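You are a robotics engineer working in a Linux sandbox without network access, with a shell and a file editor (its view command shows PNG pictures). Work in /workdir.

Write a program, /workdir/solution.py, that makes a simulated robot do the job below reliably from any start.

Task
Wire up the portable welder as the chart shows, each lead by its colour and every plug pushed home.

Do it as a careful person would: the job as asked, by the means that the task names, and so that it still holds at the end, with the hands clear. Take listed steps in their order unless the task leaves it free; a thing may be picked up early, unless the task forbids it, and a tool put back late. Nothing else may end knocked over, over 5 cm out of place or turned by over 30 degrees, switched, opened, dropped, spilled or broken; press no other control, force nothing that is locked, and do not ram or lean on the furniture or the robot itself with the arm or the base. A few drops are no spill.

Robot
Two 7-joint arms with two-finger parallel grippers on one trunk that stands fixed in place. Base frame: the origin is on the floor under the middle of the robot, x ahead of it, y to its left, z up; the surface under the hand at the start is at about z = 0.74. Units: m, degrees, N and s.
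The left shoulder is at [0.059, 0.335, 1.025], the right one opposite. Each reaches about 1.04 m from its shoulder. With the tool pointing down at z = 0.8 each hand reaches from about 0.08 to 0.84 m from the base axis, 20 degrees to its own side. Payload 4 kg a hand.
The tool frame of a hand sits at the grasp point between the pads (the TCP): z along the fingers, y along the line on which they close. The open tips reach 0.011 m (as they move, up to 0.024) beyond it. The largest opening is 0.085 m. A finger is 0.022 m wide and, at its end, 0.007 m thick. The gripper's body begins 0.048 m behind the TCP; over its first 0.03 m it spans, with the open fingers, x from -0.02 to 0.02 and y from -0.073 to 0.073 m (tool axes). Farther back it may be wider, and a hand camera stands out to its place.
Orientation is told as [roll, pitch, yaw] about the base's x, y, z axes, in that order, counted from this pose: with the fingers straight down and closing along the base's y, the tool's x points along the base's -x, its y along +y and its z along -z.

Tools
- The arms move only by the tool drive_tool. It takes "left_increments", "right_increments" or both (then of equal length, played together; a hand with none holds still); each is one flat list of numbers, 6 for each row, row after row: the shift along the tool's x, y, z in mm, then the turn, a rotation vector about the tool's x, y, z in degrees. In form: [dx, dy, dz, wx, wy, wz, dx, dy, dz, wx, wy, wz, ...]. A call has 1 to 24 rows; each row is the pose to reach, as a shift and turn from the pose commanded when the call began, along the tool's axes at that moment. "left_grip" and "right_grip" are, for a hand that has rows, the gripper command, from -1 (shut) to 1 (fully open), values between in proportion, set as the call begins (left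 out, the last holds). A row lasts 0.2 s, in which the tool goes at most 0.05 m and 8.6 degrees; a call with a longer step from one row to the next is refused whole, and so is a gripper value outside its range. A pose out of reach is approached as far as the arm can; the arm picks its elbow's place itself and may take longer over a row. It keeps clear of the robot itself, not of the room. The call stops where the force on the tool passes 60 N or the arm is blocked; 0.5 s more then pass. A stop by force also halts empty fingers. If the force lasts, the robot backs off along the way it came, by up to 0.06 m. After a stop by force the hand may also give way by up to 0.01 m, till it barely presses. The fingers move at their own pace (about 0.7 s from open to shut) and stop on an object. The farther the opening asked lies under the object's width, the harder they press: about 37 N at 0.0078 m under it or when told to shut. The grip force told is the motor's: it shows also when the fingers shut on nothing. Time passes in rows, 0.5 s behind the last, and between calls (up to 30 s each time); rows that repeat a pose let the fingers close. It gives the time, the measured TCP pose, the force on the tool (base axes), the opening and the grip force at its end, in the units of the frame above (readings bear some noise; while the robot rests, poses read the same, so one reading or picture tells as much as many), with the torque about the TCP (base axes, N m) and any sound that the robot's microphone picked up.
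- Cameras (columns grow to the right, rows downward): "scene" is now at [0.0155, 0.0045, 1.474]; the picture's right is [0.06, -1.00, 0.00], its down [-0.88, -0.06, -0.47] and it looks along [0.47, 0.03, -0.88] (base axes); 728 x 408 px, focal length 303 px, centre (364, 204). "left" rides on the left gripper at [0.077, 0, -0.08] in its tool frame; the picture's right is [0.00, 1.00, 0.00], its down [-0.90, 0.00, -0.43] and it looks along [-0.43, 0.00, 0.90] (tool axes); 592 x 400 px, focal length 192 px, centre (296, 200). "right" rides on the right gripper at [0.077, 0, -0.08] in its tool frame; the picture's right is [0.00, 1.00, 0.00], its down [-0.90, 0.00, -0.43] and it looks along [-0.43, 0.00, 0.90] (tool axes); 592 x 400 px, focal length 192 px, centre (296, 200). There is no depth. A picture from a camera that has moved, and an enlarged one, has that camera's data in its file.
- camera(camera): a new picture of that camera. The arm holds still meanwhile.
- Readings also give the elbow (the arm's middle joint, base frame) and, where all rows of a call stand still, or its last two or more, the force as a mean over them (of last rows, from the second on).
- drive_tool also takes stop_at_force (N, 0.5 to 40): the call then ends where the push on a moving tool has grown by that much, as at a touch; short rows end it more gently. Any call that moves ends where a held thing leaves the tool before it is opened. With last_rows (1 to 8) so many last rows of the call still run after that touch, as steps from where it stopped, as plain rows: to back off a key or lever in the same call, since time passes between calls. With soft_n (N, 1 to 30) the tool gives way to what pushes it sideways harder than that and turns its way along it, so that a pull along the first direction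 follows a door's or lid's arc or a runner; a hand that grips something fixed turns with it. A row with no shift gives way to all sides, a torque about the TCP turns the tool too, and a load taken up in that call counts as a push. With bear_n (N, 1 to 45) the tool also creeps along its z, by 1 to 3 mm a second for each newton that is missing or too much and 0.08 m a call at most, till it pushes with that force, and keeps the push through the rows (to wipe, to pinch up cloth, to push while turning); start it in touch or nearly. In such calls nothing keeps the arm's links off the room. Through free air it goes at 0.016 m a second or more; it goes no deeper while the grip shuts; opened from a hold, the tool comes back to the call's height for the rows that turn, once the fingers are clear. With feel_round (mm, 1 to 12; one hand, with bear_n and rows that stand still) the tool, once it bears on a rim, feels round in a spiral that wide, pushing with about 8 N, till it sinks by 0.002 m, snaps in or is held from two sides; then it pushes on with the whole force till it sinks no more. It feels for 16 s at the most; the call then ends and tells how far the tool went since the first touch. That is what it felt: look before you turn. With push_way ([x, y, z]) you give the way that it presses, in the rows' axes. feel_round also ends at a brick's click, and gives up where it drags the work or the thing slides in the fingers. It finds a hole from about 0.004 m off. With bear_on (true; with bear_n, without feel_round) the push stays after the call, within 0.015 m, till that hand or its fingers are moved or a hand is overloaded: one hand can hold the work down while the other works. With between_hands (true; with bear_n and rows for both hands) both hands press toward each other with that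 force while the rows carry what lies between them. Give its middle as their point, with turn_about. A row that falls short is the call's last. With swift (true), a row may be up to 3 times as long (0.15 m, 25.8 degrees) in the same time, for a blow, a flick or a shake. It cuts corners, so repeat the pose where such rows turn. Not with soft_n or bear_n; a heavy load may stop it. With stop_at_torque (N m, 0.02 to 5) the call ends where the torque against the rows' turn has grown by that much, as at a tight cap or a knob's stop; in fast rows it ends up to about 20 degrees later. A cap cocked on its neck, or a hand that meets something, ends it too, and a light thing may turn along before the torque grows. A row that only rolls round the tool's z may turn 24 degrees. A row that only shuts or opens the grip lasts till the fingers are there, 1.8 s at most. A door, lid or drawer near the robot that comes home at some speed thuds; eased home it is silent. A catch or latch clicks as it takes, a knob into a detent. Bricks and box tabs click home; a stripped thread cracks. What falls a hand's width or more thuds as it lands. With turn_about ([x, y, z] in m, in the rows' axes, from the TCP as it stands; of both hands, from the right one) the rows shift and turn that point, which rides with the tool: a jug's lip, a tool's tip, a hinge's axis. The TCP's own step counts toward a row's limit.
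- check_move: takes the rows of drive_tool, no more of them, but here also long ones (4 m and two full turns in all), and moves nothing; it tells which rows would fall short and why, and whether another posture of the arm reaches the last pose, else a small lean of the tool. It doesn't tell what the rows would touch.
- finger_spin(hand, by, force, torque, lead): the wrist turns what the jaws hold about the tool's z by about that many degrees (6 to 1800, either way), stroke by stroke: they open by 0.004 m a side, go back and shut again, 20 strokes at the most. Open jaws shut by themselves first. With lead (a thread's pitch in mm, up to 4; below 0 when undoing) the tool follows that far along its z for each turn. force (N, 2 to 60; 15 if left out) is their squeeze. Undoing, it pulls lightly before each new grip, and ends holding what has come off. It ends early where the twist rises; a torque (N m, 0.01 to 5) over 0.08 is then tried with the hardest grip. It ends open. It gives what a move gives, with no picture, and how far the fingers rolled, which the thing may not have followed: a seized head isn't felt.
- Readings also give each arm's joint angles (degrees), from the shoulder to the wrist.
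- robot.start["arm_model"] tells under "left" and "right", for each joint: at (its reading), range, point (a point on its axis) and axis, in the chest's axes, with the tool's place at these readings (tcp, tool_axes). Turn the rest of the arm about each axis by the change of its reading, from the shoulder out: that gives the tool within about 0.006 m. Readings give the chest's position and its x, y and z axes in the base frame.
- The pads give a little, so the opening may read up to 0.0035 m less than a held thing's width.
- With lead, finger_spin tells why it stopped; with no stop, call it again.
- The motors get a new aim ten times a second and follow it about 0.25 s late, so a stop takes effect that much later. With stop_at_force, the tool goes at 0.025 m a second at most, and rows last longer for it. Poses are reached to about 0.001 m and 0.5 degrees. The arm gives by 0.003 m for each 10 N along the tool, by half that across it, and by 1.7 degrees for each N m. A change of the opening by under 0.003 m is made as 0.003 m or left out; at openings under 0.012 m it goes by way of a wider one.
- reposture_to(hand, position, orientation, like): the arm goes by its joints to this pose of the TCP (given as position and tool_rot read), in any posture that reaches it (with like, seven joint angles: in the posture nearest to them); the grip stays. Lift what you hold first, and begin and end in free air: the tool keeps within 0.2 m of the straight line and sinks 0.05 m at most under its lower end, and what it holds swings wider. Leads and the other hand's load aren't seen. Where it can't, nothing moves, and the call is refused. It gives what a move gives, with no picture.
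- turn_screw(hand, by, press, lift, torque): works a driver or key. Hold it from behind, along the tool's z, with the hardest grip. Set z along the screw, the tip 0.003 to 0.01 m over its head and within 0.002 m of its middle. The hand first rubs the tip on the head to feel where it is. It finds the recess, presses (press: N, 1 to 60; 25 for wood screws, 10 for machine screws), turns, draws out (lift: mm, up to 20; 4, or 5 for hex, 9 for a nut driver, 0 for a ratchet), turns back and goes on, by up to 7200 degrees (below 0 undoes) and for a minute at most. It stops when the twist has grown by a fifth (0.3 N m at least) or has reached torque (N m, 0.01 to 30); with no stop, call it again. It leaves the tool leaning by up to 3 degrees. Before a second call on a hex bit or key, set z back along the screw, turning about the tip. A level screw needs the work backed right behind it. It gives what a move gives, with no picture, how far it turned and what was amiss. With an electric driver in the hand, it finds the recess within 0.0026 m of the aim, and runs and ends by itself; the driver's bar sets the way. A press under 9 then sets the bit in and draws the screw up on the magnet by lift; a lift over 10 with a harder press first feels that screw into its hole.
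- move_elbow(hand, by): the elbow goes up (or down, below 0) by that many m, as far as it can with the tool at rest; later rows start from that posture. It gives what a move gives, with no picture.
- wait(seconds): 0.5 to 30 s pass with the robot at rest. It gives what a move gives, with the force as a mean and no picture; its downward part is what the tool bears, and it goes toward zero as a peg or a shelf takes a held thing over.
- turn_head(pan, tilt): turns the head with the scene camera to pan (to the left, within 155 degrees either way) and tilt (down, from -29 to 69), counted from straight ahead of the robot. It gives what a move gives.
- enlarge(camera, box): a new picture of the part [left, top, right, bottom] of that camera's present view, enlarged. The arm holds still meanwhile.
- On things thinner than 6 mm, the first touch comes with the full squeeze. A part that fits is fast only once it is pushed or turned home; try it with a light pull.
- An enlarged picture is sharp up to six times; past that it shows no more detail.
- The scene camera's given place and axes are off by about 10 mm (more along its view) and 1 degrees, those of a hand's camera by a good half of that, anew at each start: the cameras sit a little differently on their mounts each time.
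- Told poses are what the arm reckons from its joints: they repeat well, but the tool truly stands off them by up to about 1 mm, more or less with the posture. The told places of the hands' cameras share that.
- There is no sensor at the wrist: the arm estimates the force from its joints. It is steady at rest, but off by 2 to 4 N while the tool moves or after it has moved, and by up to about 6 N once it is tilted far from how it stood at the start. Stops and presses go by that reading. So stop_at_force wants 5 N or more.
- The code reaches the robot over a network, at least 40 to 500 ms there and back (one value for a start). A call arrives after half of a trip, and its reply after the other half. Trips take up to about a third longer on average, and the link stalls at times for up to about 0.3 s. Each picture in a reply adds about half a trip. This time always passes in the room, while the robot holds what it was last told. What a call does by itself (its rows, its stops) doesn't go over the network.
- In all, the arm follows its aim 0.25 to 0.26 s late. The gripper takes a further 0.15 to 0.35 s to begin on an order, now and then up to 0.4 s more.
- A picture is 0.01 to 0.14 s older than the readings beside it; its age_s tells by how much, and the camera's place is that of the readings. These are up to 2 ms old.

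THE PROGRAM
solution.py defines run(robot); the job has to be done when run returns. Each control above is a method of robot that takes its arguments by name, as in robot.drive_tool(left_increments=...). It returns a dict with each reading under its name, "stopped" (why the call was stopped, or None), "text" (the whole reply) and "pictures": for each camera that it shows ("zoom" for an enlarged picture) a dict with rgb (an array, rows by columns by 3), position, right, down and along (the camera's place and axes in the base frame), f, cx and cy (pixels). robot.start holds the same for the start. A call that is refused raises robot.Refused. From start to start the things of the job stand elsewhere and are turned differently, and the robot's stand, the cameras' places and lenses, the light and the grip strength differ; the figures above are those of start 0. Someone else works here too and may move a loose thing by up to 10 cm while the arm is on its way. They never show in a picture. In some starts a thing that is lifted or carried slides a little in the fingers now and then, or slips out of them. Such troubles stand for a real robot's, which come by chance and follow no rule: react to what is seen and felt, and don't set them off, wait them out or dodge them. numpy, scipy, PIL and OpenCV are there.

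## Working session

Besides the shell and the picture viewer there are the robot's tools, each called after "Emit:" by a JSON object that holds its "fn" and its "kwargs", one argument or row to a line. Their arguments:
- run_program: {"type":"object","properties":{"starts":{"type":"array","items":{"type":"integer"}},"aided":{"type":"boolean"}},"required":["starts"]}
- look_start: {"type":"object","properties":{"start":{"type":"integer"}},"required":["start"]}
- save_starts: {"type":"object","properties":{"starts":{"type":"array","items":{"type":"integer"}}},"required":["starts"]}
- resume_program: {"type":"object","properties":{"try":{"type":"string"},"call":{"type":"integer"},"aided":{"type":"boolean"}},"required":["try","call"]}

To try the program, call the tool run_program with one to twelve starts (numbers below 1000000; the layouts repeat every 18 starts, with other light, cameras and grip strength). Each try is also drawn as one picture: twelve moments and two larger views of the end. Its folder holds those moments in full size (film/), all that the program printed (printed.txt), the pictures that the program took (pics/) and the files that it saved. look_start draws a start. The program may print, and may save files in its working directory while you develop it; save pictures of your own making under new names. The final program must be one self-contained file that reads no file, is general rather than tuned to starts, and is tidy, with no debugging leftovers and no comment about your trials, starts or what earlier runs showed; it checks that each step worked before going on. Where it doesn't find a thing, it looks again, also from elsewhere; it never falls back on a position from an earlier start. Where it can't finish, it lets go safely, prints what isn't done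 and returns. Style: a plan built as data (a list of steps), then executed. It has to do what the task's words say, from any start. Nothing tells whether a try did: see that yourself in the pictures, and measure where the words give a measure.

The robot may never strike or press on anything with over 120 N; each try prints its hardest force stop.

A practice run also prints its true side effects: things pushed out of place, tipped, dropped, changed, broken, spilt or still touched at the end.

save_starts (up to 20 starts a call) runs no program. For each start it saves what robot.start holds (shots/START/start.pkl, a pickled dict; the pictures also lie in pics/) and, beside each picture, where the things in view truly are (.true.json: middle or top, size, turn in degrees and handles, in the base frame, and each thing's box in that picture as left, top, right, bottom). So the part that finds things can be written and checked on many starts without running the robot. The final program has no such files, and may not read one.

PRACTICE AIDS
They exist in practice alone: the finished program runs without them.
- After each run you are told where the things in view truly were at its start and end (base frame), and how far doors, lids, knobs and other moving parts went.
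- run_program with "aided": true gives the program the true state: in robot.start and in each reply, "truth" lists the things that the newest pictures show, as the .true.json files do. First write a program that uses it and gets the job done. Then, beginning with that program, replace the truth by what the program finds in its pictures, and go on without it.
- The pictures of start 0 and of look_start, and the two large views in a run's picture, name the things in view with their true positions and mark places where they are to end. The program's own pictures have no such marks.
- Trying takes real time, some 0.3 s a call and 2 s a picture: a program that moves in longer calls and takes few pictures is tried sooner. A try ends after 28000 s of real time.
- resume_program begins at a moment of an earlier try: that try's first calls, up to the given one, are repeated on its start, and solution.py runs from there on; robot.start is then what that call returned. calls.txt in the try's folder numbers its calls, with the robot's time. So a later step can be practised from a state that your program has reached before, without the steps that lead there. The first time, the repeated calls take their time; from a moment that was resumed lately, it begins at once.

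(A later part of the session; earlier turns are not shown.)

View /workdir/v/a.png

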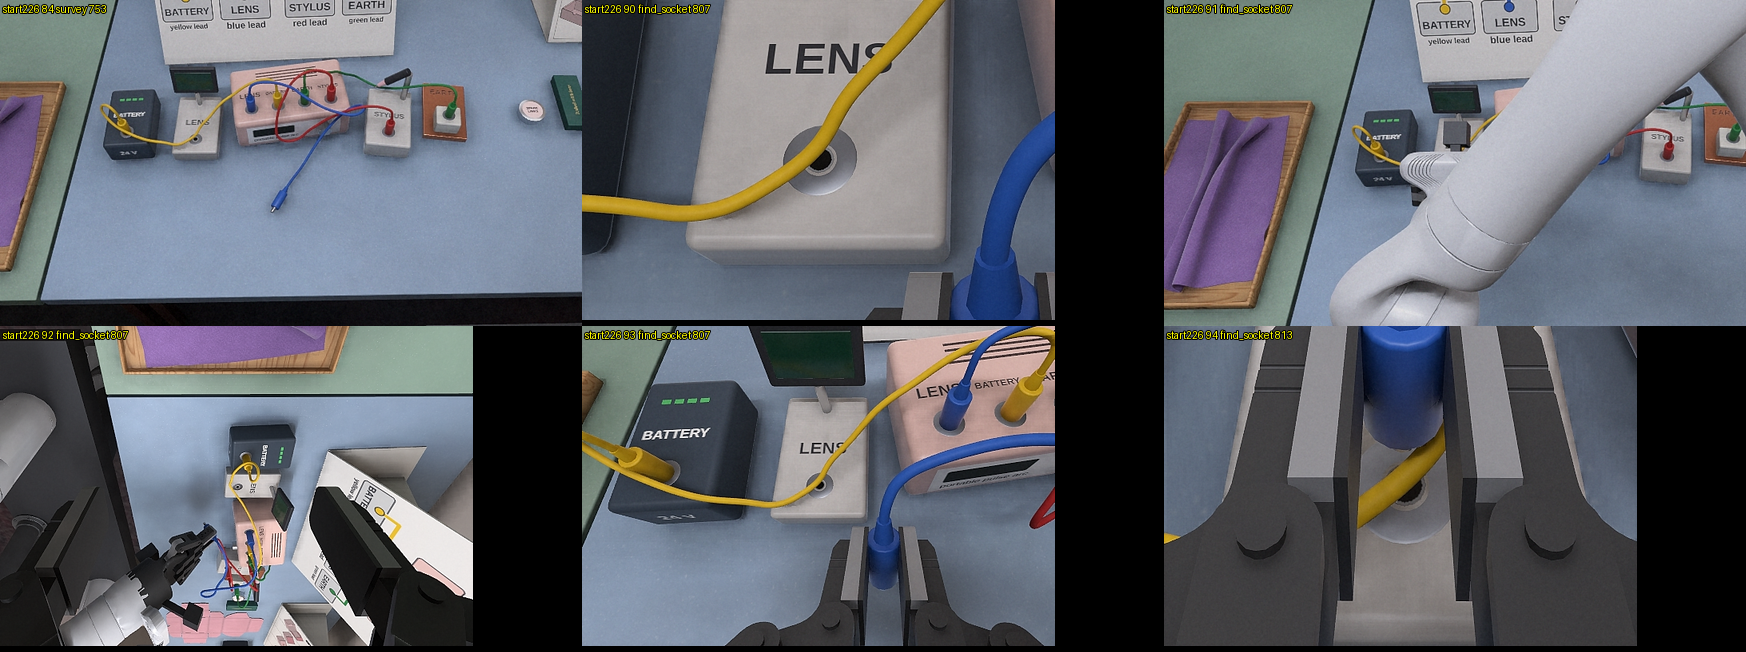

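```bash
cd /workdir/dev; cat fin.py; sh mk.sh; python3 fin.py; wc final.py; awk 'length>120' final.py | wc -l; awk 'length>130{print FILENAME":"FNR": "length}' p1.py p2.py p2c.py p2b.py p3.py p4.py | wc -l; sed -n 66,345p p1.py
```

```text
# final build: lib.py without the development lines
import re,ast
src=open('/workdir/dev/lib.py').read().split('\n')
out=[l for l in src if not re.match(r'\s*note\(',l) and not l.endswith('#dev')]
s='\n'.join(out); ast.parse(s); assert 'note(' not in s
open('/workdir/dev/final.py','w').write(s)
print(len(out),'lines; over 120:',sum(len(l)>120 for l in out),'over 130:',sum(len(l)>130 for l in out),'over 140:',sum(len(l)>140 for l in out))
1870 lines; over 120: 51 over 130: 11 over 140: 1
  1869  12475 100747 final.py
51
8
# ---------------------------------------------------------------- geometry

def unit(v):
    return v / np.maximum(np.linalg.norm(v, axis=-1, keepdims=True), 1e-12)


def level(azimuth):
    return np.array([np.cos(azimuth), np.sin(azimuth), 0.0])


def turn(rotvec):
    return Rot.from_rotvec(rotvec).as_matrix()


def tool_axes(camera_azimuth, tilt=0.0):
    """The fingers point down, tilted toward the side on which the camera rides (degrees)."""
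    way, tilt = level(rad(camera_azimuth)), rad(tilt)
    x, z = np.cos(tilt) * way + np.sin(tilt) * UP, np.sin(tilt) * way - np.cos(tilt) * UP
    return np.stack([x, np.cross(z, x), z], 1)


def between(a, b, step, swing):
    """Poses from a (left out) to b, at most step metres and swing degrees apart."""
    spin = Rot.from_matrix(a[1].T @ b[1]).as_rotvec()
    count = int(np.ceil(max(np.linalg.norm(b[0] - a[0]) / step, np.linalg.norm(spin) / rad(swing), 1e-6)))
    return [(a[0] + (b[0] - a[0]) * t, a[1] @ turn(spin * t)) for t in np.arange(1, count + 1) / count]


def plane_grid(centre, half_x, half_y, step):
    x, y = (np.arange(-round(h / step), round(h / step) + 1) * step for h in (half_x, half_y))
    x, y = np.meshgrid(x, y, indexing="ij")
    return np.stack([x, y, 0 * x], -1) + centre


def set_right(pose, hinges, offsets):
    """A told pose, corrected for small offsets in the readings of the joints whose points and axes are hinges."""
    points, axes = hinges
    return pose[0] + offsets @ np.cross(axes, pose[0] - points), turn(offsets @ axes) @ pose[1]


class Chain:
    """Forward and inverse kinematics of one arm, for many postures at once."""

    def __init__(self, model, chest):
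        self.at = rad(model["at"])
        self.low, self.high = rad(model["range"]).T
        self.points, self.axes = np.array(model["point"]) + chest, unit(np.array(model["axis"], float))
        self.tcp = np.array(model["tcp"]) + chest
        self.tool = Rot.from_matrix(np.array(model["tool_axes"]).T).as_matrix()

    def forward(self, q):
        rot, shift, points, axes = np.tile(np.eye(3), (len(q), 1, 1)), np.zeros((len(q), 3)), [], []
        for i, (point, axis) in enumerate(zip(self.points, self.axes)):
            points.append(rot @ point + shift)
            axes.append(rot @ axis)
            rot = rot @ turn((q[:, i] - self.at[i])[:, None] * axis)
            shift = points[-1] - rot @ point
        return rot @ self.tcp + shift, rot @ self.tool, np.stack(points, 1), np.stack(axes, 1)

    def solve(self, q, position, axes, rounds=30):
        """Postures near q that reach the pose, how far each misses it, and the places of their joints.

        Like the robot, it takes the shortest way and swings the elbow only to keep it off the trunk.
        """
        for _ in range(rounds + 1):
            tcp, rot, points, ways = self.forward(q)
            miss = np.concatenate([position - tcp, 0.3 * Rot.from_matrix(axes @ rot.transpose(0, 2, 1)).as_rotvec()], 1)
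            jac = np.concatenate([np.cross(ways, tcp[:, None] - points), 0.3 * ways], 2)
            inverse = jac @ np.linalg.inv(jac.transpose(0, 2, 1) @ jac + 1e-4 * np.eye(6))
            step, elbow = (inverse @ miss[..., None])[..., 0], points[:, 3] * [1, 1, 0]
            outward = (np.cross(ways, points[:, 3:4] - points) @ unit(elbow)[..., None])[..., 0] * (np.arange(7) < 3)
            swing = outward - (inverse @ (jac.transpose(0, 2, 1) @ outward[..., None]))[..., 0]
            lack = np.maximum(TRUNK_GAP - np.linalg.norm(elbow, axis=1) - (outward * step).sum(1), 0)
            step += swing * (lack / ((swing * outward).sum(1) + 1e-3))[:, None]
            q = np.clip(q + step * np.minimum(1, 0.4 / (np.abs(step).max(1, keepdims=True) + 1e-9)), self.low, self.high)
        return q, np.linalg.norm(miss, axis=1), points

    def margin(self, q):
        return np.degrees(np.minimum(q - self.low, self.high - q).min(-1))


# ---------------------------------------------------------------- pictures

class View:
    """One picture. Its camera's pose is the told one, corrected by that camera's entry in mounts.

    A mount is the camera's shift and turn in its own axes, and the offsets of the joints that carry it.
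    """

    def __init__(self, picture, camera, mounts, hinges=np.zeros((2, 7, 3))):
        self.rgb, self.camera, self.mounts, self.hinges = picture["rgb"], camera, mounts, hinges
        self.f, self.centre = picture["f"], np.array([picture["cx"], picture["cy"]]) - 0.5
        axes = np.stack([picture[k] for k in ("right", "down", "along")], 1)
        self.told = np.array(picture["position"]), Rot.from_matrix(axes).as_matrix()
        self.maps, self.last = {}, (None, None)

    def pose(self, mount=None):
        mount = self.mounts[self.camera] if mount is None else mount
        if mount is not self.last[0]:
            place, axes = set_right(self.told, self.hinges, mount[6:])
            self.last = mount, (place + axes @ mount[:3], axes @ turn(mount[3:6]))
        return self.last[1]

    def project(self, points, mount=None):
        place, axes = self.pose(mount)
        local = (points - place) @ axes
        return self.centre + self.f * local[..., :2] / np.maximum(local[..., 2:], 1e-3)

    def ray(self, pixels):
        place, axes = self.pose()
        flat = (np.asarray(pixels, float) - self.centre) / self.f
        return place, unit(np.concatenate([flat, np.ones_like(flat[..., :1])], -1) @ axes.T)

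    def at_height(self, pixels, z):
        place, way = self.ray(pixels)
        return place + way * (z - place[2]) / np.minimum(way[..., 2:], -1e-3)

    def pixel_size(self, point):
        place, axes = self.pose()
        return max((point - place) @ axes[:, 2], 1e-3) / self.f

    def inside(self, pixels):
        return np.all((pixels >= 0) & (pixels <= np.array(self.rgb.shape[1::-1]) - 1), -1)

    def read(self, pixels, image=None):
        image = self.rgb.astype(np.float32) if image is None else image
        flat = np.clip(pixels, -1, 2000).astype(np.float32).reshape(-1, pixels.shape[-2], 2)
        values = cv2.remap(image, flat, None, cv2.INTER_LINEAR, borderMode=cv2.BORDER_REPLICATE)
        return values.reshape(pixels.shape[:-1] + image.shape[2:])

    def likeness(self, colour):
        """For each pixel, from 0 to 1, how much it looks like that lead's plastic. Overexposed yellow turns to lemon."""
        if colour not in self.maps:
            smooth = cv2.GaussianBlur(self.rgb.astype(np.float32), (0, 0), 0.7)
            hue, saturation, value = cv2.split(cv2.cvtColor(smooth, cv2.COLOR_RGB2HSV))
            glare = 9 * np.clip((value - 235) / 15, 0, 1) * (colour == "yellow")
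            off = np.abs((hue - HUE[colour] - glare + 180) % 360 - 180) / (24.0 if colour in ("green", "blue") else 12.0)
            self.maps[colour] = (np.clip(2.0 - 1.5 * off, 0, 1) * np.clip((saturation - 0.33) / 0.14, 0, 1)
                                 * np.clip((saturation * value - 10) / 10, 0, 1))
        return self.maps[colour]

    def strands(self, colour):
        """For each pixel, from 0 to 1, how much of a thin cord of that colour lies over its background."""
        if ("strands", colour) not in self.maps:
            pure = unit(cv2.cvtColor(np.float32([[[HUE[colour], 0.8, 1]]]), cv2.COLOR_HSV2RGB))
            ground = unit(cv2.medianBlur(self.rgb, 21) + np.float32(20))
            seen = unit(cv2.GaussianBlur(self.rgb + np.float32(20), (0, 0), 0.9))
            seen, pure = (part - ground * (part * ground).sum(-1, keepdims=True) for part in (seen, pure))
            share = (seen * pure).sum(-1) / ((pure * pure).sum(-1) + 0.01)
            tint = np.clip(((unit(seen) * unit(pure)).sum(-1) - 0.75) / 0.15, 0, 1)
            self.maps["strands", colour] = (np.tanh(4 * np.maximum(share - 0.03, 0)) * tint).astype(np.float32)
        return self.maps["strands", colour]

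    def edges(self, blur):
        """The picture's edges, each as a vector at twice its normal's angle: thinned and then spread, or with no blur as they are."""
        if blur not in self.maps:
            gy, gx = np.gradient(cv2.GaussianBlur(np.log(self.rgb.astype(np.float32) + 50), (0, 0), 1.2), axis=(0, 1))
            double = ((gx + 1j * gy) ** 2).sum(-1)
            size, angle = np.sqrt(np.abs(double)).astype(np.float32), np.angle(double) / 2
            pixels, normals = np.dstack(np.indices(size.shape)[::-1]), np.dstack([np.cos(angle), np.sin(angle)])
            ahead, behind = self.read(pixels + normals, size), self.read(pixels - normals, size)
            if blur:
                strength = 2.5 * blur * (size >= np.maximum(ahead, behind)) * np.clip((size - 0.008) / 0.035, 0, 1)
            else:
                strength = size / (0.02 + cv2.dilate(size, np.ones((5, 5))))
            field = strength[..., None] * np.dstack([np.cos(2 * angle), np.sin(2 * angle)])
            self.maps[blur] = gaussian_filter(field, (blur, blur, 0)).astype(np.float32)
        return self.maps[blur]

    def sample(self, image, points):
        """An image's values where the points in space are seen; zero outside the picture."""
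        pixels = np.rint(self.project(points)).astype(int)
        inside = self.inside(pixels)
        pixels[~inside] = 0
        return image[pixels[..., 1], pixels[..., 0]] * inside

    def coloured(self, points, colour):
        return self.sample(self.likeness(colour), points)

    def blobs(self, colour):
        """The pixels in the middle of patches of that colour, and the patches' half widths."""
        mask = cv2.morphologyEx((self.likeness(colour) > 0.5).astype(np.uint8), cv2.MORPH_CLOSE, np.ones((3, 3)))
        width = cv2.GaussianBlur(cv2.distanceTransform(mask, cv2.DIST_L2, 5), (0, 0), 1.2)
        rows, columns = np.nonzero((width == cv2.dilate(width, np.ones((9, 9)))) & (width > 1.5))
        order = np.argsort(-width[rows, columns])
        return np.stack([columns, rows], 1)[order].astype(float), width[rows, columns][order]


# ---------------------------------------------------------------- sockets

def ring_peaks(view, centre, half_x, half_y, count):
    """The likeliest places, on the level plane through centre, of a washer with a hole in its middle."""
    step = 0.0007
    grid = plane_grid(centre, half_x + 0.014, half_y + 0.014, step)
    pixels = view.project(grid)
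    image = cv2.GaussianBlur(np.log(view.read(pixels) + 25), (0, 0), 1.0)
    gx, gy = np.gradient(image, axis=(0, 1))
    parts = [(gx * gx - gy * gy).sum(-1), (2 * gx * gy).sum(-1), (gx * gx + gy * gy).sum(-1)]
    parts = [p / np.sqrt(parts[2] + 1e-4) for p in parts]
    x, y = np.mgrid[-18:19, -18:19] * step
    radius, angle = np.hypot(x, y), 2 * np.arctan2(y, x)
    score = 0
    for low, high in ((0.002, 0.0055), (0.0085, 0.0118)):
        band = (radius > low) & (radius < high)
        cos, sin, total = (cv2.filter2D(p, -1, (band * k / band.sum()).astype(np.float32))
                           for p, k in zip(parts, (np.cos(angle), np.sin(angle), 1.0)))
        score = score + (cos + sin) / (total + 0.015)
    score = score * cv2.erode(view.inside(pixels).astype(np.uint8), np.ones((31, 31)), borderValue=0)
    rows, columns = np.nonzero((score == cv2.dilate(score, np.ones((21, 21)))) & (score > 0.45))
    return [grid[rows[i], columns[i]] for i in np.argsort(-score[rows, columns])[:count]]


def ring_centre(view, guess, bands=(HOLE, WASHER)):
    """The exact middle of a socket near guess, or None where the pattern in these bands is not concentric."""
    centre = np.array(guess, float)
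    for sharpness in (1, 3, 5, 7):
        grid = plane_grid(centre, 0.0135, 0.0135, 0.00025)
        image = cv2.GaussianBlur(np.log(view.read(view.project(grid)) + 25), (0, 0), 1.0)
        gx, gy = np.gradient(image, axis=(0, 1))
        dx, dy = (grid - centre)[..., 0], (grid - centre)[..., 1]
        radius = np.hypot(dx, dy) + 1e-9
        radial, energy = (gx * dx[..., None] + gy * dy[..., None]) / radius[..., None], gx * gx + gy * gy + 1e-12
        weight = ((radius > bands[0][0]) & (radius < bands[-1][1]))[..., None] * (radial ** 2 / energy) ** sharpness
        xx, xy, yy = (weight * gy * gy).sum(-1), -(weight * gx * gy).sum(-1), (weight * gx * gx).sum(-1)
        normal = np.array([[xx.sum(), xy.sum()], [xy.sum(), yy.sum()]]) + 1e-12 * np.eye(2)
        centre[:2] += np.linalg.solve(normal, [(xx * dx + xy * dy).sum(), (xy * dx + yy * dy).sum()])
    bins = (radius / 0.0004).astype(int)
    sizes = np.maximum(np.bincount(bins.ravel()), 1)
    profile = np.stack([np.bincount(bins.ravel(), radial[..., k].ravel()) / sizes for k in range(3)], -1)
    rings = [(radius > inner) & (radius < outer) for inner, outer in bands]
    shares = [(profile[bins[ring]] ** 2).sum() / energy[ring].sum() for ring in rings]
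    return centre if min(shares) > 0.2 and np.mean(shares) > 0.43 else None


def find_sockets(view, centre, half_x, half_y, count=14):
    found = (ring_centre(view, guess) for guess in ring_peaks(view, centre, half_x, half_y, count))
    return [place for place in found if place is not None]


def socket_row(places):
    """Four of the places that stand in a line at the welder's pitch, from left to right, or None."""
    for first in places:
        for last in places:
            if first[1] > last[1] and abs(np.linalg.norm(last - first) / (3 * SOCKET_PITCH) - 1) < 0.12:
                wanted = np.linspace(first, last, 4)
                row = np.array([min(places, key=lambda p: np.linalg.norm(p - w)) for w in wanted])
                if np.abs(row - wanted).max() < 0.003:
                    return row
    return None


def adjust(mounts, points, sightings):
    """Fit the cameras' mounts (in place) and the points to sightings (view, point's index, pixel).

    Gives the points and by how much each sighting misses, in metres.
    """
    cameras = list(mounts)
    groups = {}
    for number, (view, _, _) in enumerate(sightings):
        groups.setdefault(view, []).append(number)
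    index, pixels = np.array([s[1] for s in sightings]), np.array([s[2] for s in sightings])
    sizes = np.array([view.pixel_size(points[i]) for view, i, _ in sightings])[:, None]

    def split(x):
        return x[:-points.size].reshape(len(cameras), -1), x[-points.size:].reshape(-1, 3)

    def residuals(x):
        (trial, places), seen = split(x), np.zeros_like(pixels)
        for view, numbers in groups.items():
            seen[numbers] = view.project(places[index[numbers]], trial[cameras.index(view.camera)])
        return np.concatenate([((seen - pixels) * sizes).ravel() / 0.0003, (trial / MOUNT_SPREAD).ravel(),
                               (places - points).ravel() / 0.03])

    start = np.concatenate([np.ravel([mounts[c] for c in cameras]), points.ravel()])
    fit = least_squares(residuals, start, loss="soft_l1", x_scale=0.001)
    fitted, places = split(fit.x)
    mounts.update(zip(cameras, fitted))
    return places, np.linalg.norm(fit.fun[:pixels.size].reshape(-1, 2), axis=1) * 0.0003
```

```bash
cd /workdir/dev; for f in p1.py p2.py p2c.py p2b.py p3.py p4.py p5.py; do awk -v f=$f 'length>120 && $0 !~ /^ *note\(/ && $0 !~ /#dev$/ {print f":"FNR":"$0}' $f; done
```

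```text
p1.py:38:    "welder": [(-0.028, 0.083, -0.092, 0.092, 0.072), (-0.042, 0.0, -0.066, -0.034, 0.048), (0.135, 0.30, -0.22, 0.22, 0.27)],
p1.py:57:CALIBRATION_POSES = [((-0.03, 0, 0.17), 90, 0), ((-0.09, 0, 0.16), 0, 0), ((-0.03, 0, 0.16), -80, 0), ((-0.13, 0, 0.11), -20, 45)]
p1.py:140:            q = np.clip(q + step * np.minimum(1, 0.4 / (np.abs(step).max(1, keepdims=True) + 1e-9)), self.low, self.high)
p1.py:197:        """For each pixel, from 0 to 1, how much it looks like that lead's plastic. Overexposed yellow turns to lemon."""
p1.py:202:            off = np.abs((hue - HUE[colour] - glare + 180) % 360 - 180) / (24.0 if colour in ("green", "blue") else 12.0)
p1.py:220:        """The picture's edges, each as a vector at twice its normal's angle: thinned and then spread, or with no blur as they are."""
p2.py:68:                                      unit(ways[parents] + random.normal(0, min(swing, 0.6) * shrink if shrink < 1 else swing, (count, 3))))
p2.py:194:        ways = unit(np.c_[-np.sin(slant + tried[:, 3]), held.way[1] + tried[:, 4], np.cos(slant + tried[:, 3])]) @ pose[1].T
p2.py:197:        order = np.argsort(0.004 * np.log1p((tried / [0.003, 0.002, 0.002, 0.15, 0.02]) ** 2).sum(1) - support - coloured)[:40]
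p2.py:223:    rough, tried = [search(spot, 0.006) for _, spot in sorted(spots, key=lambda s: -s[0])[:16]], [plug.centre for plug in known]
p2c.py:19:        scores = scores[parents] + np.sqrt(seen[-1] * seen[-2]) + 0.3 * seen.sum(0) - 0.35 - 1.5 * bend ** 2 - 0.15 * aloft
p2c.py:32:    return np.concatenate([np.zeros((0, 3))] + [np.linspace(c[:-1], c[1:], 4, endpoint=False).reshape(-1, 3) for c in cords])
p2b.py:27:        if np.linalg.norm((row - place)[:, :2], axis=1).min() > 0.055 and all(np.linalg.norm(place - p) > 0.04 for p, _ in kept):
p2b.py:96:    Of the filled sockets, the plugs in the doubtful ones may not be home, and those in the unheard ones have not snapped.
p2b.py:162:        signs = [(*plug.centre[:2], known[2], count) for plug, count in fits if abs(plug.at(BODY_L / 2)[2] - known[2]) < 0.004]
p2b.py:178:        tried = [known[None]] + [sign[:3] + (known - known[i]) @ turn(-yaws[:, None] * UP) for i in range(len(sockets)) for sign in signs[i]]
p2b.py:180:        support = np.stack([(np.minimum(rows[:, 3], 2) * np.exp(-(cdist(tried[:, i], rows[:, :3]) / 0.004) ** 2)).max(1, initial=0)
p2b.py:191:    bench.yaws[device] = row_yaw(tried[best]) if len(sockets) > 1 else device_yaw(views, device, tried[best, 0], bench.yaws[device])
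p2b.py:222:    return agreeing > 1 and plug.at(BODY_L / 2)[2] > bench.table + SOCKET_HEIGHT[socket[0]] + (0.0012 if strict else 0.0022)
p2b.py:227:    out, along = np.array([level(bearing) for bearing in BEARINGS]), np.array([[-1], [1]]) * np.linspace(0.008, 0.017, 5)
p4.py:12:              for x, y, z, r in ((-0.04, 0.012, -0.102, 0.016), (-0.04, 0.012, -0.125, 0.016), (0.055, 0.025, -0.16, 0.025))]
p4.py:59:    """The grasp of that style on the plug or, just to pull it elsewhere, on a piece of the lead; None if it has no room.
p4.py:79:    cords = np.r_[bench.other_cords(plug.colour), own[np.linalg.norm(np.cross(own - piece.centre, piece.way), axis=1) > 0.008]]
p4.py:82:    cost = (abs(slant - 78) / 25 + np.degrees(abs(np.arcsin(axes[2, 1]))) / 30 + abs(0.03 - opening) * 60 + abs(skew) / 80
p4.py:110:        for grasp in best_grasps(make_grasp(bench, plug, style, piece, length, sense) for style in styles)[:1 if length else 3]:
p4.py:138:        if (post - end) @ (bench.sockets[socket] - end) < 0 and (plug.centre - post)[:2] @ unit((post - end)[:2]) > -0.03:
p4.py:178:            poses = carry_poses(bench, start, held, socket, pin, (bench.yaws[socket[0]] + rad(offset), whole, late, extra))
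p4.py:184:                options.append((abs(offset) / 60 + 1.5 * whole + 8 * extra + max(0.004 - room, 0) * 200, [start] + poses))
p4.py:215:    out, aside, azimuth = np.array(list(product(np.arange(0.10, 0.181, 0.016), np.arange(-0.24, 0.25, 0.02), rad(np.arange(0, 360, 30))))).T
p4.py:220:    gap = cdist(spots.reshape(-1, 3), np.concatenate([bench.other_cords(plug.colour)] + others)).min(1, initial=1).reshape(-1, 3).min(1)
p4.py:250:        limbs = np.concatenate([np.linspace(joints[:, a], joints[:, b], 4, axis=1) for a, b in ((2, 3), (3, 5), (5, 6))], 1)
p4.py:251:        gaps = [np.linalg.norm(limbs[..., :2], axis=-1) - 0.08, bench.room(limbs) - 0.06, limbs[..., 2] - bench.table - 0.06,
p4.py:255:                + np.maximum(np.degrees(np.abs(q - last)).max(1) - 45, 0) / 20 + np.maximum(1.15 - joints[:, 3, 2], 0) * 5)
p4.py:327:        choices = (routes_for(arms, bench, grasp, None, laying_options(bench, grasp)) for grasp in pinches_for(bench, plug, cord)[:16])
p4.py:333:    """The routes on which the fingers come down astride a standing plug and slide past it toward one of the BEARINGS."""
p4.py:340:            routes += routes_for(arms, bench, Grasp(plug, plug, (), start, 0.02, True, costs[k]), socket, [(0.0, poses)])
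p5.py:153:        rest = sorted(HUE, key=lambda colour: -np.linalg.norm(np.subtract(*map(self.bench.sockets.get, self.sockets_of(colour)))))
p5.py:155:            order.append(min(rest, key=lambda lower: sum(lies_on(self.views[0], cords, upper, lower) for upper in rest if upper != lower)))
p5.py:195:        stuck = [plug for plug in plugs if len(plugs) == 2 and attempt < 3 and self.bench.device_room(plug.centre) < 0.06
p5.py:199:            self.bench.dead_ends += [plug for plug in plugs if any(grasp.cost < 3 for grasp in grasps_for(self.bench, plug))]
p5.py:225:                self.plug_in(route.arm, self.look_closely(route.arm, route.grasp, views), route.carrying[0], route.socket)
p5.py:238:        if close.coloured(grasp.piece.centre + 0.003 * np.vstack([np.eye(3), -np.eye(3)]), grasp.plug.colour).max() < 0.5:
p5.py:322:        strains = strain(arm, self.bench, np.tile(arm.joints, (len(options), 1)), [o[1] for o in options]) if options else []
p5.py:323:        for _, poses in sorted(((min(more, 9) + cost, poses) for more, (cost, poses) in zip(strains, options)), key=lambda o: o[0]):
p5.py:372:            if np.linalg.norm((before.at(BODY_L / 2 + pin) - self.bench.sockets[socket])[:2]) < 0.004 and before.way[2] < -0.997:
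p5.py:439:        self.press_shoulder(arm, socket, [-PAD_HALF, 0, PAD_END] - 0.005 * unit(axes[:, 2] * [1, 1, 0]) @ axes, PUSH + 8)
p5.py:481:                route = self.enter(sweeping_routes(self.arms, self.bench, socket, 10 * (swept - self.look_for_cord(socket))))
p5.py:494:        for pose in ((place + [-0.10, 0.05 * arm.side, 0.24], tool_axes(0)), (place + [-0.03, 0.0, 0.22], tool_axes(0))):
p5.py:531:            poses = (position, axes), (np.r_[position[:2], self.bench.table + CLEAR], turn(tipped * upright(axes[:, 2])) @ axes)
p5.py:538:        return [f"the {colour} plug {'may not be home' if socket in self.bench.filled else 'is not'} in the {socket[0]}'s socket"
p5.py:550:    return [("connect", colour) for colour in order] + [("make_fast", socket) for colour in order for socket in job.sockets_of(colour)]
```

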